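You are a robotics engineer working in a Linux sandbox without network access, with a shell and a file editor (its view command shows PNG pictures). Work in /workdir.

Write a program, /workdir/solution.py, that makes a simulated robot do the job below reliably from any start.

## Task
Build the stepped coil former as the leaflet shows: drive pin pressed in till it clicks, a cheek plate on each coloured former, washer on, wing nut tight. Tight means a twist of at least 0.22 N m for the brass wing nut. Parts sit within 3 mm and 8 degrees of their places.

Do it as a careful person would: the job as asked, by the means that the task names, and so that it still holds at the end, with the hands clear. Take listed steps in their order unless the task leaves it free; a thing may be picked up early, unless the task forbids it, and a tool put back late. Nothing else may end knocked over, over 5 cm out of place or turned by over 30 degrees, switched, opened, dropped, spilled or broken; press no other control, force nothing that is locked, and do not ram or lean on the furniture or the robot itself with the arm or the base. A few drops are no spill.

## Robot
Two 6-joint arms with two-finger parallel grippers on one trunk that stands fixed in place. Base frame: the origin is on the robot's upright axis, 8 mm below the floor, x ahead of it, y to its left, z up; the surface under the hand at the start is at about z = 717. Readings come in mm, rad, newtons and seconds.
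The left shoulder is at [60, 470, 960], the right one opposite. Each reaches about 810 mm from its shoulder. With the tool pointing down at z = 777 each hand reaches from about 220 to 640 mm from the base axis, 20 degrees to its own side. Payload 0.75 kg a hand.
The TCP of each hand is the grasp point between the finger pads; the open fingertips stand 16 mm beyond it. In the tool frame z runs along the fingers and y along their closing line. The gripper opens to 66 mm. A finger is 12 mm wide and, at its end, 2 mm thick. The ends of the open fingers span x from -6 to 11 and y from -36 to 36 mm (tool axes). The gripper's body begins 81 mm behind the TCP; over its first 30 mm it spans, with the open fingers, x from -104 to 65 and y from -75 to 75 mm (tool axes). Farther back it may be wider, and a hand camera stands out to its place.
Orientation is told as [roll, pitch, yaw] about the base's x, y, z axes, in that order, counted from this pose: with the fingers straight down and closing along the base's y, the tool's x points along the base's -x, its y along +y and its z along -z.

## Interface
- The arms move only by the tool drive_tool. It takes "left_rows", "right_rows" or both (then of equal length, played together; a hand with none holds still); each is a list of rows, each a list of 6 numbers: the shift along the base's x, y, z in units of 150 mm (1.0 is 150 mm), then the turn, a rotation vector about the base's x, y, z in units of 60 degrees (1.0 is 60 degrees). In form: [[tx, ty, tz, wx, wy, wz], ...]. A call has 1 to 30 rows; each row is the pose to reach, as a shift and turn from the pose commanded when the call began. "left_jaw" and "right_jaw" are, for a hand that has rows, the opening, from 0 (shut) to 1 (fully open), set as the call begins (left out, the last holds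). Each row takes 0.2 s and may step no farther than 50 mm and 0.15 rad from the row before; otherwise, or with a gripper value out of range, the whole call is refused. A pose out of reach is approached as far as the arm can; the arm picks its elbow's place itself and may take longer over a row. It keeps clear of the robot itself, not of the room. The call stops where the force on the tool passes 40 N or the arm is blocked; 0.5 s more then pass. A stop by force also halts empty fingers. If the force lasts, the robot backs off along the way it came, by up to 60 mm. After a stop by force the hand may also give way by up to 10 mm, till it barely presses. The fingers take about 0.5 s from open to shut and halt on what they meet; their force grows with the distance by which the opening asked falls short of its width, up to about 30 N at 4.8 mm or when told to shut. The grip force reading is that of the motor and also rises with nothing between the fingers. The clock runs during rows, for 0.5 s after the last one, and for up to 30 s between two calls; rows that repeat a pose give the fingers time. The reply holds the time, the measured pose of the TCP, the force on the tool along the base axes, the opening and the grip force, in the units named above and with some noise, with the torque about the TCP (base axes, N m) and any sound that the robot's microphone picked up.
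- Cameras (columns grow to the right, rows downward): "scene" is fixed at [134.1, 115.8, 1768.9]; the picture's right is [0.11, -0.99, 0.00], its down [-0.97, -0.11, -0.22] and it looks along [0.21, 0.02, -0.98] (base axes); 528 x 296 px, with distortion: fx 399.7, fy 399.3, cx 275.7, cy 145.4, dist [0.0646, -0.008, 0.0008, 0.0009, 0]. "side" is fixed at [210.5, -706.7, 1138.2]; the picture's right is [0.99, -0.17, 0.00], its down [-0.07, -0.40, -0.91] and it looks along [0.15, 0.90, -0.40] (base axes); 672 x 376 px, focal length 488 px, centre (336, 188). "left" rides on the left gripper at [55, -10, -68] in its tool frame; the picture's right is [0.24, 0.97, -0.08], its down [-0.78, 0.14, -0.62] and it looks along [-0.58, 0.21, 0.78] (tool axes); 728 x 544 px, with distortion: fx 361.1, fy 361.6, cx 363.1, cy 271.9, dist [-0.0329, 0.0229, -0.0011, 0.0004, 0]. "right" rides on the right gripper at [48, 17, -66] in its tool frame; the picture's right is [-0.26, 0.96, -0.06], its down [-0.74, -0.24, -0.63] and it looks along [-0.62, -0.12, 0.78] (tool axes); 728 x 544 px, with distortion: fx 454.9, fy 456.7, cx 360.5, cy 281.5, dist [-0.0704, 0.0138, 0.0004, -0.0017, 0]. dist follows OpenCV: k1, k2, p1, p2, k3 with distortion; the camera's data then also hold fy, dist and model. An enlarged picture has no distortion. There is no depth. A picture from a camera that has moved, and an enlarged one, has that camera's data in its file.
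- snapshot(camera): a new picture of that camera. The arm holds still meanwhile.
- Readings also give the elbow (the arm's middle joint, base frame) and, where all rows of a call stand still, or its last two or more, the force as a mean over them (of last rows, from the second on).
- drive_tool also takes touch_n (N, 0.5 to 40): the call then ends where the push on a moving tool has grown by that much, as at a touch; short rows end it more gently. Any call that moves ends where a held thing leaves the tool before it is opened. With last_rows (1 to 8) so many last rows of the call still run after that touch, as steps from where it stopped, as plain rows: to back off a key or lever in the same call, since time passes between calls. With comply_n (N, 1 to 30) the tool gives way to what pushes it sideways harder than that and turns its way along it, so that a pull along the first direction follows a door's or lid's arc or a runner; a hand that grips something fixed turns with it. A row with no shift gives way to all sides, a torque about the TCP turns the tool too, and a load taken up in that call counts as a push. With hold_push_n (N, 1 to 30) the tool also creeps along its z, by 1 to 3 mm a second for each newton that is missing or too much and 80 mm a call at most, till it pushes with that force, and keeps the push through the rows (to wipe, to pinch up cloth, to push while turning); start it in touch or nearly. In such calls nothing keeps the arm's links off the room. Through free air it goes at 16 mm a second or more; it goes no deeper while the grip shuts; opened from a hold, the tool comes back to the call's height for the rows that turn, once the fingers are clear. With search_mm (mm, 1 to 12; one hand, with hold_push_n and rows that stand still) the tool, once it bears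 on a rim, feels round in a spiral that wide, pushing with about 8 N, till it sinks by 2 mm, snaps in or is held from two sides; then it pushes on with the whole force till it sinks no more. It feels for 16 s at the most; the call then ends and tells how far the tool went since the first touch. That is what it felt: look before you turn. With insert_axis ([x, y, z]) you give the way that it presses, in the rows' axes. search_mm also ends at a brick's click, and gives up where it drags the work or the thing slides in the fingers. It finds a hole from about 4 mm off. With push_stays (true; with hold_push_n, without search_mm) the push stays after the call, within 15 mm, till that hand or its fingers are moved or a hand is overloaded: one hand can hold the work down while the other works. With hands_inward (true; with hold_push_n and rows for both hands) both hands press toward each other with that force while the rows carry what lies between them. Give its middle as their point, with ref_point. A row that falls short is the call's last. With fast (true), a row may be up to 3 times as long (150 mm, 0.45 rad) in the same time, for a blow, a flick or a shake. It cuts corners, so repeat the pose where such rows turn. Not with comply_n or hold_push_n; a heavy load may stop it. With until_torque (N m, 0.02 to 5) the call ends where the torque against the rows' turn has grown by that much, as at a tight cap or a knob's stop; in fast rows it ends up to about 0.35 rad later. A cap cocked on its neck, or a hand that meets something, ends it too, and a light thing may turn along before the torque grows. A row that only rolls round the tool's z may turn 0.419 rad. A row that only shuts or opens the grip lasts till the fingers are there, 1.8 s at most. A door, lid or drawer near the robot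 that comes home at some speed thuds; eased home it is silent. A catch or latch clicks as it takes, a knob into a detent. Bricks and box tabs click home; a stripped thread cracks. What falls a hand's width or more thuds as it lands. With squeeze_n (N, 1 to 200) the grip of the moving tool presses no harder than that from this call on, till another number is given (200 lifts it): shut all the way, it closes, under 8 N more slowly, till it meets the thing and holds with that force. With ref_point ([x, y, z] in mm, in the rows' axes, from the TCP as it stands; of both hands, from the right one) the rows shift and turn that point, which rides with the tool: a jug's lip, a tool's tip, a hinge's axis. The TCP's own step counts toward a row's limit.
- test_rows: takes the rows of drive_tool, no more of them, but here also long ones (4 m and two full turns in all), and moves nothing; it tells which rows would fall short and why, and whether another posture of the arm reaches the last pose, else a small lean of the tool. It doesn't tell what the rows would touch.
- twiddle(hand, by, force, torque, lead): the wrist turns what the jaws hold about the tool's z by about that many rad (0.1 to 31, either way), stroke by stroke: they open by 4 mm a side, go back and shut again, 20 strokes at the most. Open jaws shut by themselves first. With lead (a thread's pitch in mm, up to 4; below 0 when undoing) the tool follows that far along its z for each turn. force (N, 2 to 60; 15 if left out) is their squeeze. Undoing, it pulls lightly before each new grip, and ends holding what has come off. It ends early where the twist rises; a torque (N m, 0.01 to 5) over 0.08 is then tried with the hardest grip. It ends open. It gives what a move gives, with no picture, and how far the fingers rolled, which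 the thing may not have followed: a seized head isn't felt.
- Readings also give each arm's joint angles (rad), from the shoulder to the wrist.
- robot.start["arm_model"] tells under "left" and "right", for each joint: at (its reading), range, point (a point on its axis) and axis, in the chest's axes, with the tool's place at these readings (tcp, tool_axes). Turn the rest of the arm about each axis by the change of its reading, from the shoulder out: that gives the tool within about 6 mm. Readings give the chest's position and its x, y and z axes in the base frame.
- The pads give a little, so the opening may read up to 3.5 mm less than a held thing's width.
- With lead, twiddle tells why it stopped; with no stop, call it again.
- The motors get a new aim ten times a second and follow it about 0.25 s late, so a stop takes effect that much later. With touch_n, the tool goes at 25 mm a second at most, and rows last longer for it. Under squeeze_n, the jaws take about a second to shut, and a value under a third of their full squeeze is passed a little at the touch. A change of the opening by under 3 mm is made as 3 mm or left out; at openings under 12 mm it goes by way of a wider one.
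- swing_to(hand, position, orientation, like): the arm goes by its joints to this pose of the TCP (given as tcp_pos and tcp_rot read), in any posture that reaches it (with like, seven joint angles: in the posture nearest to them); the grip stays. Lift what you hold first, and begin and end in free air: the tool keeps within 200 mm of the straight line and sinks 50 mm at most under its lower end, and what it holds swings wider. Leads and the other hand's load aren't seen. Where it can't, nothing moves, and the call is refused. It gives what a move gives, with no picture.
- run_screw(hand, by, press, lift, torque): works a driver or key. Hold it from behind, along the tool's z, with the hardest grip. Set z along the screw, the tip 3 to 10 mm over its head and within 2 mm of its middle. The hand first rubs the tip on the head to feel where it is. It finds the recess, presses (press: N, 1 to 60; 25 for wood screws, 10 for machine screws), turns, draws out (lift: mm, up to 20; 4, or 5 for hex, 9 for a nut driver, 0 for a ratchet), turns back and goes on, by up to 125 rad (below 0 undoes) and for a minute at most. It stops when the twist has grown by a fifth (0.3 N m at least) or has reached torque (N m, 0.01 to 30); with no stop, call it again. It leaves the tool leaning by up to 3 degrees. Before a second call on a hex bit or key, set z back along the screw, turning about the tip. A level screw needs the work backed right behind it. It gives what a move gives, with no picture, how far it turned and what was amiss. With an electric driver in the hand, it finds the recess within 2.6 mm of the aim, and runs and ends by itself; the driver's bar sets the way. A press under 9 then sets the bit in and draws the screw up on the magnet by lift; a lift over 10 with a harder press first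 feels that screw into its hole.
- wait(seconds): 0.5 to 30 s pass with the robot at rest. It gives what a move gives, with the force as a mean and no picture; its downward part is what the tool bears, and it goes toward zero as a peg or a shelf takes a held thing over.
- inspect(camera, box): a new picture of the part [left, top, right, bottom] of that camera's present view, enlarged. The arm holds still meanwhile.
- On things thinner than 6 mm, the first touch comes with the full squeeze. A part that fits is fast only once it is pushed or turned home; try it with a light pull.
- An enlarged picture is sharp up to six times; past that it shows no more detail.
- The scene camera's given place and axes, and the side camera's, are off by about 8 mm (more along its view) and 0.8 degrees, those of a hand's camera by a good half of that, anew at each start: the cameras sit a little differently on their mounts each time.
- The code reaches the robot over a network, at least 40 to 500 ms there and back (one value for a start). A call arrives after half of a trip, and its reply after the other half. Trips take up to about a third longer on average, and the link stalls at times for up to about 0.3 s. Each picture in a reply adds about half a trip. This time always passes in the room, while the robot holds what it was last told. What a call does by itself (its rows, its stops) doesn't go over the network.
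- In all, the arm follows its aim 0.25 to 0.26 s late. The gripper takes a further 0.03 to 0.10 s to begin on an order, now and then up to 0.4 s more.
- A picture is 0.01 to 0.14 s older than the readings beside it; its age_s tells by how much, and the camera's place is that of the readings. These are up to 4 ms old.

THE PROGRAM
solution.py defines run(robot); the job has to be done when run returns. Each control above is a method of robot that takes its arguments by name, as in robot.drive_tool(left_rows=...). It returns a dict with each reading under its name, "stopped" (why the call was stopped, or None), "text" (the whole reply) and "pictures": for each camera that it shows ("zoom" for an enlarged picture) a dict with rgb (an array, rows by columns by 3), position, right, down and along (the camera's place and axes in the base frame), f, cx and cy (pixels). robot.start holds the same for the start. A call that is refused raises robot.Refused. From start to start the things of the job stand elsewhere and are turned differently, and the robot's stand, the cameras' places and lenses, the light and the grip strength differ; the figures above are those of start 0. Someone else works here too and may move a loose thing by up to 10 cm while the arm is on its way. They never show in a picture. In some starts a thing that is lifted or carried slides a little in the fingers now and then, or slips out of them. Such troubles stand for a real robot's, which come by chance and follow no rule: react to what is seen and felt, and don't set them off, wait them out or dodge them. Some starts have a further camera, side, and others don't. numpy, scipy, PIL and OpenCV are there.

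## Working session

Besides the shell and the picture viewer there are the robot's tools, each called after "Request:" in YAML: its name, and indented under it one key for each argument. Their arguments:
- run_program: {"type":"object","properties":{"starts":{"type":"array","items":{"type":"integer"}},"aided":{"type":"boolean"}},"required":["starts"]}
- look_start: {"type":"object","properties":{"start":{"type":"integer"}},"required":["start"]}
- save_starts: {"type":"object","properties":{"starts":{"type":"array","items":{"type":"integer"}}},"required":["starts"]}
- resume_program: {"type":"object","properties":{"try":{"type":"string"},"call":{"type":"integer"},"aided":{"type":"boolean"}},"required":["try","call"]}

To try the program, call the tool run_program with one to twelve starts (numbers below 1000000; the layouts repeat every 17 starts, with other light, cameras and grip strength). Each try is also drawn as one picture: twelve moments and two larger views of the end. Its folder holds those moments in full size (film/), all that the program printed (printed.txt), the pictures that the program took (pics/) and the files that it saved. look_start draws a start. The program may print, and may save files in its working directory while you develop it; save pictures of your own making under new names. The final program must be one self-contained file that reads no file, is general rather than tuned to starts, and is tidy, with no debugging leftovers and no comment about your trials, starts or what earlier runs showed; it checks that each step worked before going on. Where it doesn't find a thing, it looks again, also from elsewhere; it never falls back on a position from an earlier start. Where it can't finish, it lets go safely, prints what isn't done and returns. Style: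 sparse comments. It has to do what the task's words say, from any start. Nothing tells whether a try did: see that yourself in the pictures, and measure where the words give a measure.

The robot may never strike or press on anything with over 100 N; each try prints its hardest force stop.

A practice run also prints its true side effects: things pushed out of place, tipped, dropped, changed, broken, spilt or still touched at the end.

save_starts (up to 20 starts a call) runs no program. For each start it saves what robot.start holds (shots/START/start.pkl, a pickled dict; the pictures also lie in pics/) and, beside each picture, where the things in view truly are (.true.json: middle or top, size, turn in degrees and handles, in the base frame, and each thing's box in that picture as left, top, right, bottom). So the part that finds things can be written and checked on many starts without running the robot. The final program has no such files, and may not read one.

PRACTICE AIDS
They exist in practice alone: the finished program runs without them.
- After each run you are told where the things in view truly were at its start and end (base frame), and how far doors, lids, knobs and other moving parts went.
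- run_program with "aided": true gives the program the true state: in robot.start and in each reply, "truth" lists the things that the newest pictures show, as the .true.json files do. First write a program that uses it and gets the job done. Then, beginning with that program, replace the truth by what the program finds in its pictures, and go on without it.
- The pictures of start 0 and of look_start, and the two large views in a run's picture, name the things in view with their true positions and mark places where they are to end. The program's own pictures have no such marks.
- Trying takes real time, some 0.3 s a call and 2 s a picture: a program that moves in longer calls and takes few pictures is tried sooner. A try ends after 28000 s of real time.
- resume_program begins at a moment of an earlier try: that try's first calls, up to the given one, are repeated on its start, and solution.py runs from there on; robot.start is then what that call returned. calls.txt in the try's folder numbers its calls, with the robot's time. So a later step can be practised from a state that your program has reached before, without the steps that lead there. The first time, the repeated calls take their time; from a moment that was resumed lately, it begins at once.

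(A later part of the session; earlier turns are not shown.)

```bash
cd /workdir && wc -l src/*.py && cat src/p5.py
```

```text
   267 src/p1.py
   216 src/p2.py
   321 src/p3.py
   364 src/p4.py
   366 src/p5.py
   539 src/p6.py
  2073 total


# ---------------------------------------------------------------- handling

Plan = namedtuple('Plan', 'cost arm tilt spin grip width opening')
# Nominal width between the fingers, depth of the fingertips under the top, depth of the contact.
GRIPS = {**{kind: (SIZES[kind][1], 9.5, 5) for kind in FORMERS}, 'cheek': (56, 9, 2), 'washer': (30, 7, 1.5),
         'nut': (20, 11, 10), 'wings': (49.4, 6, -2.9), 'lying nut': (48.8, 8.5, 1), 'pin': (6, 14, 7),
         'lying pin': (6, 5, 0), 'mandrel': (10, 18, 9)}
TILTS = [0, 0.25, -0.25, 0.5, -0.5]
STEEP = 0.66
BY_END = (-0.5, -37)
COMFORT = 552


def hand_clearance(T, width, opening, obstacles):
    """Distance of obstacles from the hand at T while its fingers close from opening to width."""
    x, y, z = carry(inv(T), obstacles).T
    y, height = np.abs(y), TIP - z
    finger = [np.maximum(-1.6 - 0.347 * height - x, x - 8.44 - 0.202 * height),
              np.maximum(width / 2 - y, y - opening / 2 - 1.68 - 0.435 * height), -height]
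    camera = [np.abs(x - 50) - 25, y - 40, 65 - height]
    rails = [np.abs(x) - 45, y - 75, 97 - height]
    bracket = [np.abs(x + 20) - 85, y - 35, 97 - height]
    gaps = np.array([finger, camera, rails, bracket])
    return np.min(norm(np.maximum(gaps, 0), axis=1) + np.minimum(gaps.max(1), 0))


def hover(T, height):
    """The hand's pose over T; where it leans so that its camera would look too far, it also draws back."""
    back = max(height - 26, 0) * np.clip(-2 * T[2, 0], 0, 1)
    return shift(z=height - 0.9 * back) @ T @ shift(z=-back)


def between_pads(held):
    """A held rod's pose, laid into the plane halfway between the flat pads."""
    y, z = unit(held[:3, 1] * [0, 1, 0]), unit(held[:3, 2] * [1, 0, 1])
    T = shift(held[0, 3], 0, held[2, 3])
    T[:3, :3] = np.c_[np.cross(y, z), y, z]
    return T


class Handler(Bench):
    """Picks things up and carries them."""

    def obstacles(self, but):
        points = [[0, 0, 0]]
        for thing in self.things:
            if thing.known and thing is not but and all(thing is not arm.load for arm in self.arms):
                own = self.shape(thing.form).lines[:, :3]
                if thing.form in ('pin', 'mandrel'):
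                    tall = own[own[:, 2] > (-60 if thing.kind == 'pin' else 20)]
                    own = np.vstack([own] + [tall + [x, y, 6] for x, y in product((-9, 9), repeat=2)])
                points.append(carry(thing.pose, own))
        return np.vstack(points)

    def floor(self, T):
        """The height of the board or table under a place."""
        return self.table + any(board.distance(T) < 0 for board in self.boards) * BOARD * self.scale

    def grip(self, kind, tilt=0.0, slide=0.0, room=np.inf):
        """The hand's pose in the frame of a thing that it holds across its y, or of the nut held by its wings."""
        _, depth, contact = np.array(GRIPS[kind]) * self.scale
        beyond = (min(depth, room) - contact - 6 * abs(np.sin(tilt))) / np.cos(tilt)
        top = self.seat('mandrel')[2, 3] if kind == 'mandrel' else 0
        across = turn(z=PI / 2 * (kind == 'wings'))
        return shift(slide, 0, top - contact) @ across @ turn(y=tilt) @ DOWNWARD @ shift(-PAD_X, 0, beyond - TIP)

    def spins(self, kind):
        count = 16 if kind in ('pin', 'washer', 'mandrel') else 2
        return [turn(z=2 * PI * k / count) for k in range(count)]

    def near_post(self, T, width):
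        """The price of how close the hand at T comes to the post."""
        axis = carry(self.mandrel.pose, np.outer(np.linspace(0, POST_TOP * self.scale - 3, 40), UP))
        return max(7.5 - hand_clearance(T, width, width + 3, axis), 0) ** 2 / 2

    def across_rails(self, T):
        """The price of pinching the rails under the washer, which run along the row of the boards."""
        row = unit(at(self.boards[0].pose) - at(self.boards[1].pose))
        return 4 * max(0.85 - (T[:3, 1] @ row) ** 2, 0)

    def strain(self, arm, T, rise):
        return max(arm.strain(T), arm.strain(shift(z=max(rise, 0)) @ T))

    def best_spin(self, arm, kind, grip):
        """The turn of a held thing on the mandrel that suits the arm best, with its strain."""
        seat, choices = self.mandrel.pose @ self.seat(kind) @ shift(z=4 * (kind == 'pin')), []
        rise = 45 if kind == 'pin' else POST_TOP * self.scale + 35 - self.seat(kind)[2, 3]
        for spin in self.spins('washer' if kind == 'nut' else kind):
            T = seat @ spin @ grip
            cost = self.strain(arm, T, rise) + self.near_post(T, GRIPS[kind][0] - 1)
            choices.append((cost + (kind == 'pin' and spin[0, 0] > 0), spin, T))
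        for cost, spin, T in sorted(choices, key=lambda choice: choice[0]):
            if cost < np.inf and (lean(T) < 0.9 or self.free_way(arm, T)):
                return cost, spin
        return np.inf, None

    def free_way(self, arm, T, margin=10):
        self.make_way(arm, T)
        return arm.clear_of_robot(arm.joints(T), margin)

    def plans(self, thing, onward, hold=None, ways=None):
        """Plans to take a thing at these tilts and slides; onward(arm, grip) prices what is to follow."""
        hold, obstacles, plans = hold or thing.form, self.obstacles(thing), []
        width = GRIPS[hold][0] * self.scale
        lower_edge = thing.pose[2, 3] - abs(thing.grip_frame()[2, 1]) * width / 2
        room = max(lower_edge - self.floor(thing.pose), SIZES[thing.form][3] * self.scale) + 1
        tilts = TILTS + ([0.63, -0.63, 0.78, -0.78] if hold in ('pin', 'mandrel') else [STEEP])
        ways = ways or product(tilts, (0, 10, -10) if hold in FORMERS else [0])
        for arm, (tilt, slide) in product([arm for arm in self.arms if not arm.load], ways):
            grip = self.grip(hold, tilt, slide, room)
            price = 4 * abs(tilt) + 2 * (tilt == STEEP) + abs(slide) / 12 + thing.misses[arm, tilt] + onward(arm, grip)
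            for spin in self.spins(hold) if price < np.inf else ():
                T = thing.grip_frame() @ spin @ grip
                cost = price + arm.strain(T)
                if cost < np.inf:
                    cost = max(cost, price + self.strain(arm, hover(T, 70), self.cruise(arm) - T[2, 3] - 65))
                    cost += (hold == 'washer') * self.across_rails(T)
                for spare in (14, 10, 7) if cost < np.inf else ():
                    opening = min(width + spare, OPEN)
                    crowding = max(3.5 - hand_clearance(T, width, opening, obstacles), 0)
                    plans.append(Plan(cost + crowding / 2 + 5 / spare, arm, tilt, spin, grip, width, opening))
        return plans

    def choose(self, thing, plans, margin=10):
        """The best plan that keeps the arm that far from the robot's body."""
        refused = []
        for plan in sorted(plans, key=lambda plan: plan.cost):
            T = thing.grip_frame() @ plan.spin @ plan.grip
            if plan.cost < 14 and not any(arm is plan.arm and np.allclose(T, other) for arm, other in refused):
                if self.free_way(plan.arm, T, margin):
                    note('plan', thing.form, plan.cost, plan.arm.side, 'tilt', -np.arcsin(plan.grip[0, 2]), plan.opening, len(refused), margin)  #DEV
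                    return plan
                refused.append((plan.arm, T))
        return None

    def refresh(self, thing, pics, least=0.45):
        """Updates the pose of a thing that the pictures should show about where it was."""
        model, slack = self.shape(thing.form), (3, 3, 1.5, *[0.002 if lean(thing.pose) < 0.03 else 0.03] * 2, 0.1)
        f = fit(pics, model, thing.pose, slack, 2.5)
        if f.quality < 0.8:
            f = max(f, fit(pics, model, thing.pose, slack, 7), key=lambda f: f.quality)
        if f.quality < 0.85 and thing.form in PLATES and apart(thing.pose, self.mandrel.pose) > 5:
            leaning = fit(pics, model, f.pose, (3, 3, 3, 0.1, 0.1, 0.1), 4)
            f = leaning if leaning.quality > max(f.quality + 0.08, 0.7) else f
        note('refresh', thing.kind, f.quality, f.shown, gap6(f.pose, thing.pose) * [1, 1, 1, 57, 57, 57])  #DEV
        show(f'{thing.kind} {f.quality:.2f}', pics[-1], [(model, f.pose)])  #DEV
        if f.quality < least:
            raise Trouble(f'the {NAMES[thing.kind]} is not where it was')
        thing.pose = f.pose

    def grasp(self, thing, plan):
        def above(height):
            return hover(thing.grip_frame() @ plan.spin @ plan.grip, height)

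        arm, kind, pics = plan.arm, thing.kind, []
        self.go(arm, above(70), opening=OPEN)
        for height in (70, 26):
            arm.settle(above(height), 4, 1)
            pics.append(self.look(arm))
            self.refresh(thing, pics, 0.45 if kind == 'pin' else 0.55)
        thing.misses[arm, plan.tilt] += 1
        arm.jaws(plan.opening)
        arm.settle(above(18 if kind in ('pin', 'nut') else 15), 1.0, 3)
        if hand_clearance(above(0), plan.width, plan.opening, self.obstacles(thing)) < 3:
            arm.move(above(9), 4)
            note('crowded', gap6(arm.pose(), above(9))[:3], arm.force)  #DEV
            if gap6(arm.pose(), above(9))[2] > 7:
                raise Trouble(f'the fingers do not get down to the {NAMES[kind]}')
        arm.move(above(0), 6)
        note('at grip', gap6(arm.pose(), above(0))[:3])  #DEV
        if gap6(arm.pose(), above(0))[2] < 3.5:
            arm.settle(above(0), 1.2, 2)
        else:
            arm.press(arm.pose(), 2)  # The fingertips rest on what is under the thing.
        arm.jaws(0, squeeze_n=8 if kind == 'nut' else 200)
        note('width', arm.width, plan.width)  #DEV
        if abs(arm.width + 1 - plan.width) > 2:
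            arm.press(shift(z=0.5) @ arm.pose(), 0)
            arm.jaws(0)
        if abs(arm.width + 1 - plan.width) > 3:
            raise Trouble(f'the fingers did not get the {NAMES[kind]}')
        thing.misses[arm, plan.tilt] -= 1

    def take(self, thing, plan):
        self.grasp(thing, plan)
        arm, thing.pose = plan.arm, thing.pose @ plan.spin
        arm.load, arm.held = thing, inv(arm.pose()) @ thing.pose
        arm.held[1, 3] = 0
        arm.move(shift(z=35) @ arm.pose(), 12)
        too_near = BODY_FRONT + 15 + SIZES[thing.form][0] / 2 - thing.pose[0, 3]
        if too_near > 0:
            arm.move(shift(too_near) @ arm.pose(), 12)

    def check_load(self, arm, more=(), sunk=0.0):
        """Measures how the load sits in the fingers, but for the pin's reach, which is left to touch."""
        pic, kind = self.look(arm), arm.load.form
        hand, best, least_shown = arm.pose(pic.q), None, 0
        if kind == 'pin':
            model, slack = self.shape('held pin'), (1.5, 0.05, 2 if more else 0.05, 0.0005, 0.05, 0.001)
            depths, swing, least_shown = ((0, 4, -4), 50, 0.47) if more else ([0], 28, 0.3)
            slides = product((0, 4, -4), depths, np.radians(range(-swing, swing + 1, 2)))
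            if not more and visible(pic, model, inv(arm.mount) @ arm.held)[1] < least_shown:
                return self.cover_load(pic)
        else:
            model, slack = self.shape(kind), (3, 1, 3, 0.02, 0.1, 0.05)
            slides = product((0, 4, -4, 9, -9), (0, 4, -4), np.radians([0, 8, -8, 17, -17, 28, -28]))
        for x, z, tilt in sorted(slides, key=lambda slide: norm(np.array(slide) / [4, 4, 0.17])):
            slid = shift(PAD_X + x, 0, TIP - 4 + z) @ turn(y=tilt) @ shift(-PAD_X, 0, 4 - TIP)
            f = fit([pic, *more], model, hand @ slid @ arm.held @ shift(z=sunk), slack, 2.5)
            f = f._replace(quality=f.quality * (f.shown >= least_shown))
            if best is None or f.quality > best.quality + 0.04:
                best = f
            if best.quality > (0.9 if abs(tilt) < 0.55 else 0.6):
                break
        note('held', kind, best.quality, best.shown, log6(inv(hand @ arm.held) @ best.pose) * [1, 1, 1, 57, 57, 57], 'w', arm.width)  #DEV
        for p in (pic, *more): show(f'held {best.quality:.2f}', p, [(model, best.pose)])  #DEV
        if kind == 'pin' and not more and best.quality < 0.55:
            return self.cover_load(pic)
        if best.quality < 0.45:
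            raise Trouble(f'the {NAMES[arm.load.kind]} sits askew in the fingers')
        held = inv(hand) @ best.pose
        arm.held = between_pads(held @ shift(z=(inv(held) @ arm.held)[2, 3])) if kind == 'pin' else held
        return self.cover_load(pic)

    def let_go(self, arm, rise):
        arm.jaws(arm.width + (8 if arm.unload().kind == 'pin' else 14))
        arm.move(shift(z=rise) @ arm.pose(), 10)

    def clutter(self, but, step=3):
        """Points of the other things and of the boards' edges."""
        return np.vstack([self.obstacles(but)[::step]] + [board.rim() for board in self.boards])

    def over_table(self, T, margin):
        """Whether a place lies that far behind the line of the boards' near corners."""
        corners = [min(board.rim(), key=lambda p: p[0]) for board in self.boards]
        xs, ys, _ = np.transpose(sorted(corners, key=lambda p: p[1]))
        return T[0, 3] > np.interp(T[1, 3], ys, xs) + margin

    def free_place(self, arm, taker, grips=()):
        """A level resting pose for the load, clear of all else and handy for taking it again, by these grips too."""
        length, width, r, height = np.array(SIZES[arm.load.form]) * self.scale
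        clutter, here, places = self.clutter(arm.load), arm.pose(), []
        for x, y in product(range(245, 480, 12), range(-300, 420, 12)):
            spot = shift(x, y, self.floor(shift(x, y)) + height)
            cost = sum(max(a.distance(spot) - COMFORT, 0) for a in (arm, taker)) / 20 + apart(spot, here) / 1000
            if cost > 6 or self.boards[1].distance(spot) < 0 or not self.over_table(spot, 40):
                continue
            for yaw in np.arange(12) * PI / 6:
                T = spot @ turn(z=yaw)
                room = outside(carry(inv(T), clutter), length, width + 14, r).min()
                if room > 3:
                    places.append((cost + max(14 - room, 0) / 4 + max(270 - x, 0) / 60 + max(340 - x, 0) / 400, T))
        obstacles = self.obstacles(arm.load)
        for _, T in sorted(places, key=lambda place: place[0]):
            hand = T @ inv(arm.held)
            if (self.strain(arm, hand, self.cruise(arm) - hand[2, 3]) < 2.5
                    and hand_clearance(hand, arm.width, arm.width + 14, obstacles) > 0
                    and self.handy(taker, arm.load, T) and all(self.strain(taker, T @ g, 150) < 1.5 for g in grips)
                    and arm.clear_of_robot(arm.joints(hand))):
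                note('place', _, at(T), heading(T))  #DEV
                return T
        raise Trouble(f'there is no room to set the {NAMES[arm.load.kind]} down')

    def handy(self, arm, thing, T):
        """Whether the arm could easily take a thing that lies at T."""
        if thing.form == 'lying pin':
            hands = [T @ spin @ self.grip(thing.form, *BY_END) for spin in self.spins(thing.form)]
            return any(self.strain(arm, hand, 150) < 1.5 and carry(hand, -150 * UP)[0] > BODY_FRONT + 70
                       and hand_clearance(hand, 6, 20, self.obstacles(thing)) > 3 for hand in hands)
        grips = (spin @ self.grip(thing.form, tilt) for tilt in (0, -0.25, -0.5) for spin in self.spins(thing.form))
        return thing is arm.load or any(self.strain(arm, T @ grip, 150) < 1.5 for grip in grips)

    def put_down(self, arm, taker, sweep=0.0, grips=()):
        """Sets the load down in a free place, coming in from sweep along the load's y."""
        place = self.free_place(arm, taker, grips)
        self.go(arm, place @ shift(0, sweep, 25) @ inv(arm.held))
        if not sweep:
            with suppress(Trouble):
                self.check_load(arm)
        arm.settle(arm.pulled_in(place @ shift(0, sweep, 9) @ inv(arm.held)), 1, 2)
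        arm.move(arm.pulled_in(place @ shift(z=-1.5) @ inv(arm.held)), 3, pressing=True)
        note('put', gap6(arm.pose() @ arm.held, place)[:3], arm.force, arm.width)  #DEV
        if sweep: show('put', self.look(arm), [(self.shape('nut'), arm.pose() @ arm.held)])  #DEV
        self.let_go(arm, 30)

    def gaps(self, thing, way=(0, 0, 0)):
        """How far the clutter would be from a thing after a shift; what is lower than the thing counts less."""
        points, size = self.clutter(thing, 1), SIZES[thing.kind if thing.on_edge() else thing.form][:3]
        lower = points[:, 2] < carry(thing.pose, self.hull(thing.form))[:, 2].min() + 3
        return outside(carry(inv(shift(*way) @ level(thing.pose)), points), *np.array(size) * self.scale) + 15 * lower

    def ways_out(self, thing):
        """Shifts that leave a thing lying in the open and keep it off the cheek board's rails, the best first."""
        def cost(way):
            T, gaps = shift(*way) @ thing.pose, np.array([self.gaps(thing, way * k / 4) for k in range(1, 5)])
            if gaps.min() < min(now.min(), -6) - 6 or self.boards[1].distance(T) < np.clip(to_rails - 5, -15, 45):
                return np.inf
            crowding = max(9 - gaps[-1].min(), 0) + max(-gaps[:, now > -3].min(), 0)
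            too_far = min(arm.distance(T) for arm in self.arms) - COMFORT
            awkward = np.maximum([260 - T[0, 3], 130 - apart(T, self.mandrel.pose), too_far], 0).sum()
            return crowding / 3 + awkward / 15 + norm(way) / 35 + 9 * (not self.over_table(T, 25))

        now, to_rails = self.gaps(thing), self.boards[1].distance(thing.pose)
        if thing.kind == 'pin' or apart(thing.pose, self.mandrel.pose) < 25:
            return []
        if thing.on_edge():
            return sorted(np.outer((0.7, -0.7), SIZES[thing.form][3] * level(thing.pose)[:3, 1]), key=cost)
        ways = [min(np.outer(range(30, 100, 15), turn(z=k * PI / 12)[:3, 0]), key=cost) for k in range(24)]
        return [way for way in sorted(ways, key=cost)[:12] if cost(way) < np.inf]

    def rake(self, thing):
        """Moves a thing with a corner of the shut fingertips: by its hole if it lies flat, else from the side."""
        def hand(posture, along):
            return shift(*at(thing.pose) + along * unit(way) - depth * UP) @ posture

        def cost(arm, posture):
            room = min(hand_clearance(hand(posture, along), 0, 0, obstacles) for along in stroke[::2])
            slant = 2 * abs(posture[:3, 0] @ unit(way)) - posture[2, 0] + 3 * lean(posture)
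            ends = (self.strain(arm, hand(posture, along), 130) for along in stroke[[0, -1]])
            return max(ends) + slant + max(8 - room, 0) / 2 if room > 4 else np.inf

        flat, obstacles = thing.form == thing.kind, self.obstacles(thing)
        depth = 2.5 if flat else SIZES[thing.form][3] / 4
        postures = [turn(z=k * PI / 8) @ turn(y=tilt) @ DOWNWARD @ shift(1.6 if tilt > 0 else -8.44, 0, -TIP)
                    for k, tilt in product(range(16), (0.45, -0.45, 0.75))]
        for way in self.ways_out(thing):
            behind = 0 if flat else (self.hull(thing.form) @ thing.pose[:3, :3].T @ unit(way)).min() - 12
            stroke = np.linspace(behind, norm(way), 19)
            choices = sorted(((cost(*choice), *choice) for choice in product(self.arms, postures)), key=lambda c: c[0])
            usable = (c for c in choices if c[0] < 9 and self.free_way(c[1], hand(c[2], behind), 5))
            _, arm, posture = next(usable, (None, None, None))
            if arm:
                break
        else:
            return
        note('RAKE', thing.form, arm.side, at(thing.pose), lean(thing.pose), way, _, posture[:3, 0])  #DEV
        self.go(arm, hover(hand(posture, behind), 60), opening=OPEN)
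        self.refresh(thing, [self.look(arm)])
        arm.jaws(0, squeeze_n=200)
        arm.settle(shift(z=depth + 6) @ hand(posture, behind), 1, 4)
        arm.move(hand(posture, behind), 3, pressing=True)
        note('in hole', gap6(arm.pose(), hand(posture, behind))[:3], arm.force)  #DEV
        show('rake', self.look(arm), [(self.shape(thing.form), thing.pose)])  #DEV
        arm.press(hand(posture, behind), 3 * flat, [hand(posture, along) for along in stroke])
        note('raked', gap6(arm.pose(), hand(posture, stroke[-1]))[:3], arm.force)  #DEV
        show('raked', self.look(arm), [(self.shape(thing.form), shift(*way) @ thing.pose)])  #DEV
        arm.move(shift(z=30) @ arm.pose(), 8)
        self.rise(arm)
        thing.pose, thing.known, thing.misses = shift(*way) @ thing.pose, False, Counter()
        self.find(thing)

    def outlook(self, arm, aim, pic):
        """A pose beside aim from which the camera sees the mandrel past the load."""
        model, choices = self.shape('mandrel'), []
        mouth = self.scale * np.array([0, 0, POST_TOP] if self.stack else [PIN_X, 0, 0])
        key = Shape(model.lines[norm(model.lines[:, :3] - mouth, axis=1) < 6], model.solids)
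        for distance, angle in product((0.1, 20, 35, 50, 65, 80), np.arange(12) * PI / 6):
            T = shift(distance * np.cos(angle), distance * np.sin(angle)) @ aim
            C = inv(T @ arm.mount) @ self.mandrel.pose
            seen = visible(pic, model, C)[1] + 0.5 * visible(pic, key, C)[1]
            cost = distance / 150 - seen + self.strain(arm, T, self.cruise(arm) - T[2, 3]) / 10
            way = np.linspace(at(T @ arm.held), at(aim @ arm.held), 30) - at(self.mandrel.pose)
            choices.append((cost + 9 * (not self.stack and norm(way[:, :2], axis=1).min() < 15), T))
        return min(choices, key=lambda choice: choice[0])[1]
```

```bash
cd /workdir && cat src/p6.py && cat dev/z6.py && cat dev/build.py
```

```text
# ---------------------------------------------------------------- the job

TIGHT = 0.4


class Course:
    """The upright line along which a held thing goes home; heights count from where it enters."""

    def __init__(self, job, arm):
        kind, self.arm, self.mandrel = arm.load.kind, arm, job.mandrel
        cost, spin = job.best_spin(arm, kind, inv(arm.held))
        if cost > 8:
            raise Trouble(f'the {NAMES[kind]} cannot be set in place as it is held')
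        entry = (SIZES[kind][3] + (kind != 'pin') * POST_TOP) * job.scale
        home = job.seat(kind)[2, 3] - entry
        self.entry = shift(z=-home) @ job.seat(kind) @ spin
        self.foot, self.aside = -SIZES[kind][3] * job.scale * UP, np.zeros(3)
        overhang = self.foot[2] - carry(inv(arm.held), finger_corners(arm.width, 1, 0))[:, 2].min()
        self.end = home + (kind != 'cheek') * max(overhang, 0)

    def hand(self, height, x=0.0, y=0.0, yaw=0.0):
        return self.mandrel.pose @ self.entry @ shift(*self.aside + [x, y, height]) @ turn(z=yaw) @ inv(self.arm.held)

    def where(self):
        return carry(inv(self.mandrel.pose @ self.entry) @ self.arm.pose() @ self.arm.held, self.foot) - self.foot

    def height(self):
        return self.where()[2]

    def entered(self, least):
        depth = -self.height()
        return depth > least and norm(self.where()[:2]) < min(depth, 4)

    def touch_off(self, y):
        """Finds how far the load reaches out of the fingers, by setting it on the flat beside the entry."""
        self.arm.move(self.hand(10, y=y), 8)
        self.arm.move(self.hand(3, y=y), 5)
        for _ in range(5):
            self.arm.move(self.hand(-4, y=y), 2, pressing=True)
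            height = self.height()
            note('   touch', self.where(), self.arm.force)  #DEV
            self.arm.held = self.arm.held @ shift(z=-height)
            if height > -1.5:
                return
        raise Trouble(f'the {NAMES[self.arm.load.kind]} does not reach the mandrel')

    def offer(self, attempt, gap, push):
        """Lines the load up and sets it on; later attempts aim a little to each side in turn."""
        self.aside = (attempt > 2) * np.array([np.cos(2.5 * attempt), np.sin(2.5 * attempt), 0])
        self.arm.settle(self.hand(gap), 0.6, 5, carry(self.arm.held, self.foot))
        self.before = self.where()  #DEV
        self.arm.move(self.hand(-push), 2, pressing=True)
        note('   offered', self.where(), self.arm.force)  #DEV

    def press(self, force, then=()):
        self.arm.press(self.hand(self.height()), force, then)

    def stir(self, radius, sway=0.0):
        """Rubs the load round in small circles under a light push."""
        circles = [(radius * np.cos(0.9 * k), radius * np.sin(0.9 * k), sway * np.sin(k * PI / 10)) for k in range(20)]
        self.press(4, [self.hand(self.height(), *aside) for aside in circles + [()]])


class Job(Handler):
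    @property
    def main(self):
        """The arm on the cheek plates' side, which has to reach the mandrel with ease."""
        return min(self.arms, key=lambda arm: arm.distance(self.boards[1].pose))

    def build(self):
        for thing in self.things:
            if not thing.known and thing.kind in NAMES:
                with suppress(Missing):
                    self.find(thing)
        for kind in STEPS[len(self.stack):]:
            thing = min(self.every(kind), key=lambda t: (not t.known, apart(t.pose, self.mandrel.pose)))
            self.persist(thing)
            self.things.remove(thing)
            self.stack += (kind,)
            checkpoint(self, kind)  #DEV

    def persist(self, thing, tries=10):
        for attempt in range(tries):
            try:
                if attempt:
                    self.recover(thing, regrip=attempt % 2 == 0)
                for sought in (self.mandrel, thing):
                    if not sought.known:
                        self.find(sought)
                if attempt or not self.stack:
                    self.draw_near()
                return self.install(thing)
            except Trouble as trouble:
                note('TROUBLE', trouble)  #DEV
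                if attempt == tries - 1 or isinstance(trouble, Missing):
                    raise

    def holder(self):
        return next((arm for arm in self.arms if arm.load), None)

    def rise(self, arm):
        rise = self.cruise(arm) - arm.pose()[2, 3]
        if not arm.load and rise > 8:
            arm.jaws(arm.width + 14)
        while rise > 8 and arm.joints(shift(z=rise) @ arm.pose()) is None:
            rise -= 10
        if rise > 8:
            arm.move(shift(z=rise) @ arm.pose(), 8)

    def recover(self, thing, regrip):
        """Backs away and finds out anew where things are."""
        for arm in self.arms:
            self.rise(arm)
        arm, self.mandrel.known = self.holder(), False
        thing.known = bool(arm)
        self.find(self.mandrel)
        if arm and thing.form != 'pin' and (regrip or thing.form == 'lying pin'):
            self.put_down(arm, self.main)

    def install(self, thing):
        if not self.holder() and not self.started(thing):
            if thing.on_edge() or sum(thing.misses.values()) >= (1 if self.gaps(thing).min() < 3 else 3):
                self.rake(thing)
            try:
                self.fetch(thing)
            except Unreachable:
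                self.rake(thing)
                raise
        if self.holder():
            self.set_in_place(self.holder())
        if thing.kind == 'pin':
            self.press_pin(self.nearest())
            self.straighten_pin(self.nearest())
        elif thing.kind == 'nut':
            self.turn_nut(self.nearest(), thing)

    def nearest(self):
        return min(self.arms, key=lambda arm: arm.distance(self.mandrel.pose))

    def started(self, thing):
        """Whether a plate lies in its place, or the pin or nut has begun to go into its own."""
        T = inv(self.mandrel.pose @ self.seat(thing.kind)) @ thing.pose
        aside, above = {'pin': (9, 11), 'nut': (2.5, 12)}.get(thing.kind, (2.8, 2))
        return norm(T[:2, 3]) < aside and -3 < T[2, 3] < above and lean(T) < 0.15

    def better_place(self):
        """The shift that brings the mandrel to where the arms can work on it, if it stands too far."""
        mandrel, second = self.mandrel, self.other(self.main)
        beyond = [np.inf if second.load else self.main.distance(pin.pose) - COMFORT for pin in self.every('pin')]
        need = max([60] + beyond)

        def excess(T):
            return max(self.main.distance(T) - COMFORT, 0) + 0.8 * np.clip(second.distance(T) - COMFORT, 0, need)

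        def room(T):
            return outside(carry(inv(T), clutter), *np.array(SIZES['mandrel'][:3]) * self.scale).min()

        if excess(mandrel.pose) < 15 or len(self.stack) > 5:
            return None
        clutter, moves = self.clutter(mandrel), [(excess(mandrel.pose) - 15, None)]
        least = min(room(mandrel.pose) - 2, 6)
        for angle in np.arange(48) * PI / 24:
            for distance in range(10, 280, 10):
                move = shift(distance * np.cos(angle), distance * np.sin(angle))
                T = move @ mandrel.pose
                if room(T) < least or T[0, 3] < 290 or not self.over_table(T, 65):
                    break
                moves.append((excess(T) + distance / 12 + max(15 - room(T), 0) / 2, move))
        return min(moves, key=lambda item: item[0])[1]

    def draw_near(self):
        """Slides the mandrel by its post to a better place."""
        def cost(plan):
            across_pin = bool(self.stack) * abs(plan.spin[1, 0])
            return plan.cost + plan.arm.strain(move @ mandrel.pose @ plan.spin @ plan.grip) + 3 * across_pin

        mandrel = self.mandrel
        for _ in range(3):
            move = self.better_place()
            plans = [] if move is None else self.plans(mandrel, lambda _, grip: self.near_post(mandrel.pose @ grip, 20))
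            plan = self.choose(mandrel, [plan._replace(cost=cost(plan)) for plan in plans])
            if plan is None:
                return
            note('DRAG', at(move))  #DEV
            riders = {pin: inv(mandrel.pose) @ pin.pose for pin in self.every('pin') if self.started(pin)}
            self.drag(plan, at(move))
            for pin, T in riders.items():
                pin.pose = mandrel.pose @ T

    def drag(self, plan, way):
        """Pulls the mandrel along, leading it by as much as the soft arm trails."""
        arm, mandrel = plan.arm, self.mandrel
        self.grasp(mandrel, plan)
        start, lag = arm.pose(), np.zeros(3)
        for part in [*np.linspace(0, 1, int(norm(way) / 15) + 2)[1:], 1, 1]:
            aim = shift(*part * way + lag) @ start
            reply = arm.move(aim, 5, pressing=True)
            note('drag', gap6(arm.pose(), start)[:3], lag, arm.force, arm.width)  #DEV
            if reply['stopped'] or arm.width < 3 or apart(arm.pose(), shift(*way) @ start) < 4:
                break
            lag = (at(aim) - at(arm.pose())) * [1, 1, 0]
            lag = unit(lag) * min(norm(lag), 45)
        arm.press(arm.pose(), 0)
        mandrel.pose, mandrel.known = shift(*gap6(arm.pose(), start)[:2]) @ mandrel.pose, False
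        self.rise(arm)
        self.find(mandrel)

    def stand_up(self, nut):
        """Takes a lying nut by its wing tips, tilts it, and drags its rim on the table till it stands."""
        def tilts(plan):
            """The hand's tilt that would set the nut upright, and as much of it as the table allows."""
            x, _, z = (inv(nut.grip_frame() @ plan.spin @ plan.grip) @ nut.pose @ ON_SIDE)[:3, 2]
            return np.arctan2(x, -z), np.clip(np.arctan2(x, -z), -0.55, 0.72)

        plans = [plan._replace(cost=plan.cost - 3 * lean(plan.grip) + 5 * min(np.ptp(tilts(plan)), 1.5))
                 for plan in self.plans(nut, lambda *_: 0)]
        plan = self.choose(nut, plans) or self.choose(nut, plans, 0)
        if plan is None:
            raise Unreachable('the wing nut cannot be reached')
        note('STAND', np.array(tilts(plan)))  #DEV
        arm, tilt = plan.arm, tilts(plan)[1]
        self.take(nut, plan)
        nut.form, arm.held = 'nut', inv(self.grip('wings', tilt))
        self.put_down(arm, arm, -36 * np.sign(tilt), [self.grip('wings', -0.5 * np.sign(tilt))])
        self.find(nut)

    def pick_up(self, pin):
        """Takes a lying pin by one end; where it lies badly, it is first laid in a better place."""
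        def onward(arm, grip):
            return self.best_spin(arm, 'pin', inv(upright) @ grip)[0]

        def take(plans):
            plan = self.choose(pin, plans) or self.choose(pin, plans, 0)
            if plan is None:
                raise Trouble('the drive pin cannot be reached')
            self.take(pin, plan)
            return plan.arm

        upright = shift(-47 * self.scale) @ turn(y=-PI / 2)
        taker = min(self.arms, key=lambda arm: onward(arm, self.grip(pin.form, *BY_END)) + arm.distance(pin.pose) / 100)
        if lean(pin.pose) > 0.1 or not self.handy(taker, pin, pin.pose):
            self.put_down(take(self.plans(pin, lambda *_: 0, ways=product(TILTS, (0, 15, -15)))), taker)
            self.find(pin)
        if pin.form != 'lying pin':
            raise Trouble('the drive pin does not lie where it was put')
        arm = take(self.plans(pin, onward, ways=[BY_END]))
        pin.form, arm.held = 'pin', between_pads(arm.held @ upright)

    def fetch(self, thing, margin=10):
        """Takes a thing; where that is easier, it is first moved to a handier place."""
        def onward(arm, grip):
            cost = self.best_spin(arm, thing.kind, grip)[0]
            return cost if cost < 6.5 else np.inf

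        def detour(arm, _):
            return rest + (4 if arm is nearest else 1.5)

        if thing.form == 'lying pin':
            return self.pick_up(thing)
        if thing.form == 'lying nut':
            self.stand_up(thing)
        if thing.form != thing.kind:
            raise Trouble(f'the {NAMES[thing.kind]} is on its side')
        nearest, plan = self.nearest(), self.choose(thing, self.plans(thing, onward), margin)
        if thing.kind != 'pin' and (plan is None or plan.cost > 2.2):
            rest = min(onward(nearest, self.grip(thing.kind, tilt)) + 4 * abs(tilt) for tilt in TILTS)
            plans = self.plans(thing, detour)
            if plan is None and thing.kind == 'nut':
                plans += self.plans(thing, detour, 'wings')
            passing = self.choose(thing, [p for p in plans if plan is None or p.cost < plan.cost], margin)
            if passing:
                self.take(thing, passing)
                self.put_down(passing.arm, nearest)
                plan = self.choose(thing, self.plans(thing, onward), margin)
        if plan:
            self.take(thing, plan)
        elif margin:
            self.fetch(thing, 0)
        else:
            raise Unreachable(f'the {NAMES[thing.kind]} cannot be reached')

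    def witness(self, arm):
        """The other hand's picture of the pin's hole, across this hand's view and placed by the mandrel in it."""
        def bearing(T):
            return unit(at(inv(mandrel @ self.seat('pin')) @ T) * [1, 1, 0])

        other, mandrel = self.other(arm), self.mandrel.pose
        views = [self.viewpoint(other, at(mandrel), roll, 440, tilts=[-0.5]) for roll in np.linspace(-1.6, 1.6, 17)]
        views = [T for T in views if T is not None and bearing(T)[0] > -0.9
                 and min(apart(T, arm.pose() @ shift(z=z)) for z in (0, -100)) > 230]
        if not views:
            return []
        own = bearing(arm.pose() @ arm.mount)
        view = min(views, key=lambda T: (bearing(T) @ own) ** 2 + apart(T, other.pose()) / 2000)
        if norm(at(other.pose()) - at(view)) > 30:
            other.travel(view, self.cruise(other), opening=OPEN)
        pic = other.look(carry(mandrel, [10, 0, 35]))
        for hand in self.arms:
            hand.cover_fingers(pic)
        f = fit([pic], self.shape('mandrel'), mandrel, (5, 5, 5, 0.005, 0.005, 0.01), 5)
        note('witness', f.quality, f.shown, gap6(f.pose, mandrel) * [1, 1, 1, 57, 57, 57], bearing(view) @ bearing(arm.pose() @ arm.mount))  #DEV
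        pic.cam = mandrel @ inv(f.pose) @ pic.cam
        return [pic] if f.quality > 0.55 else []

    def approach(self, arm, height):
        """Brings the load over the mandrel and looks at both."""
        pic = self.check_load(arm)
        course = Course(self, arm)
        self.go(arm, self.outlook(arm, course.hand(height), pic))
        self.refresh(self.mandrel, [self.check_load(arm)])
        return course

    def start_pin(self, arm):
        """Gets the pin's tip into its hole; it is measured beside the hole, where it shows best."""
        def measure():
            arm.move(course.hand(18, y=beside), 8)
            self.check_load(arm, self.witness(arm))

        course = self.approach(arm, 60)
        beside = -np.copysign(10, inv(course.entry)[1, 3])
        arm.move(course.hand(30, y=beside), 15)
        for attempt in range(9):
            measure()
            course.touch_off(beside)
            measure()
            arm.move(course.hand(8), 5)
            course.offer(attempt, 3, 4)
            if not course.entered(5):
                course.stir(1.6)
            for force in (5, 7, 9):
                if force == 5 or course.height() < -1.2:
                    course.press(force)
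                    note('   push', force, course.where())  #DEV
            if course.entered(5):
                course.press(0)
                self.check_load(arm, self.witness(arm), sunk=-course.height())
                note('SEEN pin', attempt, course.where())  #DEV
                if course.entered(4.5) and norm(course.where()[:2]) < 2:
                    return course
            note('TRY pin', attempt, course.before, course.where(), arm.force)  #DEV
            arm.move(shift(z=8 - course.height()) @ arm.pose(), 5)
        raise Trouble('the drive pin does not go into its hole')

    def start_on_post(self, arm):
        kind, course = arm.load.kind, self.approach(arm, 15)
        push, least = (4.5, 1.2) if kind == 'nut' else (8, 4)
        for attempt in range(9):
            arm.move(course.hand(8), 5 if attempt else 15)
            self.check_load(arm)
            course.offer(attempt, 2.5, push)
            if kind == 'nut':
                self.check_load(arm)
            elif not course.entered(least):
                course.stir(1.6)
            note('TRY', kind, attempt, course.before, course.where(), arm.force)  #DEV
            if course.entered(least):
                return course
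        raise Trouble(f'the {NAMES[kind]} does not go onto the post')

    def set_in_place(self, arm):
        thing = arm.load
        course = self.start_pin(arm) if thing.kind == 'pin' else self.start_on_post(arm)
        course.aside = np.zeros(3)
        if thing.kind not in ('pin', 'nut'):
            self.lower(arm, course)
        for force in {'pin': (0,), 'nut': (2, 0)}.get(thing.kind, (4, 0)):
            course.press(force)
        note('home', thing.kind, course.where(), course.end)  #DEV
        self.let_go(arm, 28 - course.height())
        if thing.kind not in ('pin', 'nut'):
            thing.pose = facing_like(self.mandrel.pose @ self.seat(thing.kind), thing.pose)
            self.refresh(thing, [self.look(arm)], 0.42)
            if not self.started(thing):
                raise Trouble(f'the {NAMES[thing.kind]} does not lie in its place')

    def lower(self, arm, course):
        """Slides a plate down the post; where it catches, stirs it or lifts it and aims anew."""
        goal, catches = course.height(), 0
        while course.height() > course.end + 3:
            goal = max(min(goal, course.height()) - 14, course.end - 2)
            arm.move(course.hand(goal), 3, pressing=True)
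            note('   down', goal, course.where(), arm.force)  #DEV
            if course.height() < max(goal + 4.5, course.end + 3):
                continue
            goal, catches = course.height(), catches + 1
            if catches > 5:
                raise Trouble(f'the {NAMES[arm.load.kind]} is stuck on the post')
            if catches % 2:
                course.stir(1.2, 0.03 + 0.02 * catches)
            else:
                arm.move(course.hand(goal + 7), 3, pressing=True)
                self.check_load(arm)
                arm.settle(course.hand(goal + 3), 0.5, 3, carry(arm.held, course.foot))
            note('STIR', catches, course.where(), arm.force)  #DEV

    def over_pin(self, arm):
        """A function that gives the upright hand's pose with its fingertips at a point by the pin."""
        def hand(point, spin):
            return self.mandrel.pose @ shift(*point) @ spin @ DOWNWARD @ shift(-2.5, 0, -TIP)

        seat = at(self.seat('pin'))
        best = min(self.spins('cheek'), key=lambda spin: self.strain(arm, hand(seat, spin), 50) + spin[0, 0] / 4)
        return lambda point: hand(point, best)

    def pin_top(self, arm):
        """Where the top of the pin is in the mandrel's frame, as seen from two sides or more."""
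        over, pics = self.mandrel.pose @ shift(PIN_X * self.scale, 0, 130), []
        views = sorted((over @ turn(z=yaw) @ shift(8) @ DOWNWARD for yaw in (0.9, 2.35, -2.35, -0.9)), key=arm.strain)
        self.make_way(arm, over)
        for pair in (views[:2], [T for T in views[2:] if arm.strain(T) < np.inf]):
            for T in pair:
                arm.travel(T, T[2, 3], opening=OPEN)
                pics.append(self.look(arm))
            self.refresh(self.mandrel, pics)
            f = self.pin_in_hole(pics)
            note('pin top', f.quality, f.shown, at(inv(self.mandrel.pose) @ f.pose) - at(self.seat('pin')))  #DEV
            if f.quality > 0.78:
                break
        for pic in pics: show('pin top', pic, [(self.shape('pin'), f.pose)])  #DEV
        if f.quality < 0.6:
            raise Trouble('the drive pin does not stand in its hole')
        return at(inv(self.mandrel.pose) @ f.pose)

    def press_pin(self, arm):
        """Presses on the pin with the shut fingertips, harder and harder until it clicks."""
        if self.clicked():
            return
        top, seat = self.pin_top(arm), at(self.seat('pin'))
        hand = self.over_pin(arm)
        arm.move(hand(top + 25 * UP), opening=0, squeeze_n=200)
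        arm.settle(hand(top + 2 * UP))
        arm.press(hand(top), 3)
        for force in (4, 6, 10, 14, 18, 22, 26, 30, 34):
            proud = (arm.pose() - hand(seat))[2, 3]
            note('press', force, gap6(arm.pose(), hand(seat))[:3], arm.force)  #DEV
            if self.clicked() or proud < -4 or arm.press(hand(seat + proud * UP), force)['stopped']:
                break
        arm.press(arm.pose(), 0)
        arm.move(hand(seat + 30 * UP), 8)
        if not self.clicked():
            raise Trouble('the drive pin has not clicked')

    def straighten_pin(self, arm):
        seat, hand = at(self.seat('pin')), self.over_pin(arm)
        for attempt in range(6):
            top = self.pin_top(arm)
            if norm(top[:2] - seat[:2]) < 0.7 + 0.1 * attempt:
                return
            arm.move(hand(top + 25 * UP), opening=18)
            arm.settle(hand(top + 4 * UP), 1, 3)
            arm.move(hand(top - 8 * UP), 3)
            arm.jaws(0, squeeze_n=200)
            arm.settle(hand(seat - 8 * UP), 0.5, 5)
            note('straight', gap6(arm.pose(), hand(seat))[:3], arm.width)  #DEV
            arm.jaws(18)
            arm.move(shift(z=35) @ arm.pose(), 6)

    def see_nut(self, arm, nut):
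        """Updates the pose of the nut on the post; returns its height over the washer."""
        pic, seat = self.look(arm), self.seat('nut')
        rest = copy(pic)
        rest.clear = pic.clear.copy()
        rest.cover(carry(inv(pic.cam) @ nut.pose, np.vstack([ring(16, z)[:, :3] for z in (5, -14)])))
        self.refresh(self.mandrel, [rest])
        guess = self.mandrel.pose @ shift(z=(inv(self.mandrel.pose) @ nut.pose)[2, 3])
        f = max((fit([pic], self.shape('nut'), guess @ turn(z=k * PI / 16), (0.3, 0.3, 1.5, 0.02, 0.02, 0.2), 2)
                 for k in range(16)), key=lambda f: f.quality)
        note('NUT', f.quality, at(inv(self.mandrel.pose @ seat) @ f.pose), lean(f.pose) * 57, heading(inv(self.mandrel.pose) @ f.pose))  #DEV
        show('nut', pic, [(self.shape('nut'), f.pose)])  #DEV
        nut.pose = f.pose
        if f.quality < 0.5 or not self.started(nut):
            raise Trouble('the wing nut does not sit on the post')
        return (inv(self.mandrel.pose @ seat) @ f.pose)[2, 3]

    def turn_nut(self, arm, nut):
        """Pushes the wings round with the half open fingers, stroke by stroke."""
        def hand(yaw, offset=0.0, rise=0.0):
            place = shift(*at(self.mandrel.pose)[:2], nut.pose[2, 3] - 5 + rise)
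            return place @ turn(z=yaw) @ DOWNWARD @ shift(-offset, 0, -TIP)

        def yaw_at(wrist):
            return heading(arm.pose() @ DOWNWARD) + arm.wrist() - wrist

        def risen():
            """The twists felt so far, less the wrist's own friction."""
            return np.array(twists) - np.percentile(twists, 35)

        def tight():
            return len(twists) > 3 and (risen()[-1] > TIGHT or min(risen()[-3:]) > 0.7 * TIGHT)

        twists = []
        self.go(arm, min((hand(k * PI / 4, rise=22) for k in range(8)), key=arm.strain), opening=OPEN, squeeze_n=200)
        for _ in range(30):
            loose = self.see_nut(arm, nut) > 1.9
            start = (yaw_at(-2.7) - heading(nut.pose)) % PI - 2.7
            arm.settle(hand(yaw_at(arm.wrist()), rise=2), 2.5, 3)
            arm.roll(start)
            arm.settle(hand(yaw_at(start), 0 if loose else PAD_X), 0.8, 4)
            arm.jaws(28 * self.scale)
            if loose:
                arm.roll(min(start + 4.3, 2.75), until_torque=0.3)
                note('stroke', start, arm.wrist(), arm.twist, gap6(arm.pose(), hand(0))[:3], arm.width)  #DEV
            while not loose and arm.wrist() < 2.5 and not tight():
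                step = 0.12 if twists and max(risen()) > 0.11 else 0.25
                if arm.move(hand(yaw_at(arm.wrist() + step), PAD_X), pressing=True)['stopped']:
                    raise Trouble('the fingers caught on the wing nut')
                twists.append(arm.twist)
                note('   twist', arm.wrist(), arm.twist, gap6(arm.pose(), hand(yaw_at(arm.wrist()), PAD_X))[:3], arm.width, arm.force)  #DEV
            arm.roll(arm.wrist() - 0.15)
            arm.jaws(OPEN)
            if tight():
                note('TIGHT', risen()[-5:])  #DEV
                if self.see_nut(arm, nut) > 1.2:
                    raise Trouble('the wing nut binds above the washer')
                return
        raise Trouble('the wing nut does not get tight')

    def withdraw(self):
        """Sets down whatever is still held and takes both hands away."""
        for arm in sorted(self.arms, key=lambda arm: arm.pose()[2, 3]):
            with suppress(Trouble):
                self.rise(arm)
                if arm.load:
                    self.put_down(arm, arm)
            with suppress(Trouble):
                self.park(arm)


def run(robot):
    job = Job(robot)
    try:
        job.survey()
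        job.build()
    except Trouble as trouble:
        print(f'Stopped: {trouble}. Not done:', ', '.join(NAMES[kind] for kind in STEPS[len(job.stack):]))
    finally:
        job.withdraw()
from lib import *
class Stop(Exception): pass
def go(*a,**k): raise Stop
for run,call,form in (('074_start2',548,0),('074_start12',1345,'lying nut'),('074_start12',359,0),('074_start12',837,0),('074_start12',889,0),('074_start12',255,0),('074_start5',473,0),('074_start5',232,0),('074_start14',472,0),('074_start17',513,0),('074_start17',865,'standing red'),('074_start14',1282,0),('074_start9',797,0)):
    j,t=stateat(run,call); j.go=go
    if t is None:
        L=pickle.load(open(f'/workdir/runs/{run}/log.pkl','rb')); S=[e for e in L if e['tag']=='show' and e['call']<=call and e['name'].startswith('spot')][-1]
        t=min(j.every(S['name'][5:]),key=lambda t:apart(t.pose,S['poses'][0])); t.pose=S['poses'][0]
    t.form=form or t.kind; t0=time.time()
    print(run,call,t.form,at(t.pose),'mandrel',at(j.mandrel.pose),'gap',j.gaps(t).min().round(1),'rails',j.boards[1].distance(t.pose).round(),[w[:2].round().tolist() for w in j.ways_out(t)][:6])
    try: j.rake(t); print('   none')
    except Stop: pass
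    print('   ',round(time.time()-t0,1),'s')
j,t=stateat('074_start2',1361); a=j.arms[0]; t.form='nut'
for tilt in (0.72,-0.55):
    a.load,a.held=t,inv(j.grip('wings',tilt)); t0=time.time(); j.free_place(a,a,[j.grip('wings',-0.5*np.sign(tilt))]); print(time.time()-t0)
import sys,glob,re
src=''.join(open(f).read() for f in sorted(glob.glob('/workdir/src/p[1-9].py')))
if sys.argv[1]=='final':
    src=''.join(l for l in src.splitlines(True) if '#DEV' not in l)
else:
    src+=open('/workdir/dev/head.py').read()+open(f'/workdir/dev/{sys.argv[1]}.py').read()
    if len(sys.argv)>2: open('/workdir/resume.txt','w').write(' '.join(sys.argv[2:]))
open('/workdir/solution.py','w').write(src); compile(src,'s','exec'); print(len(src.splitlines()),'lines')
```

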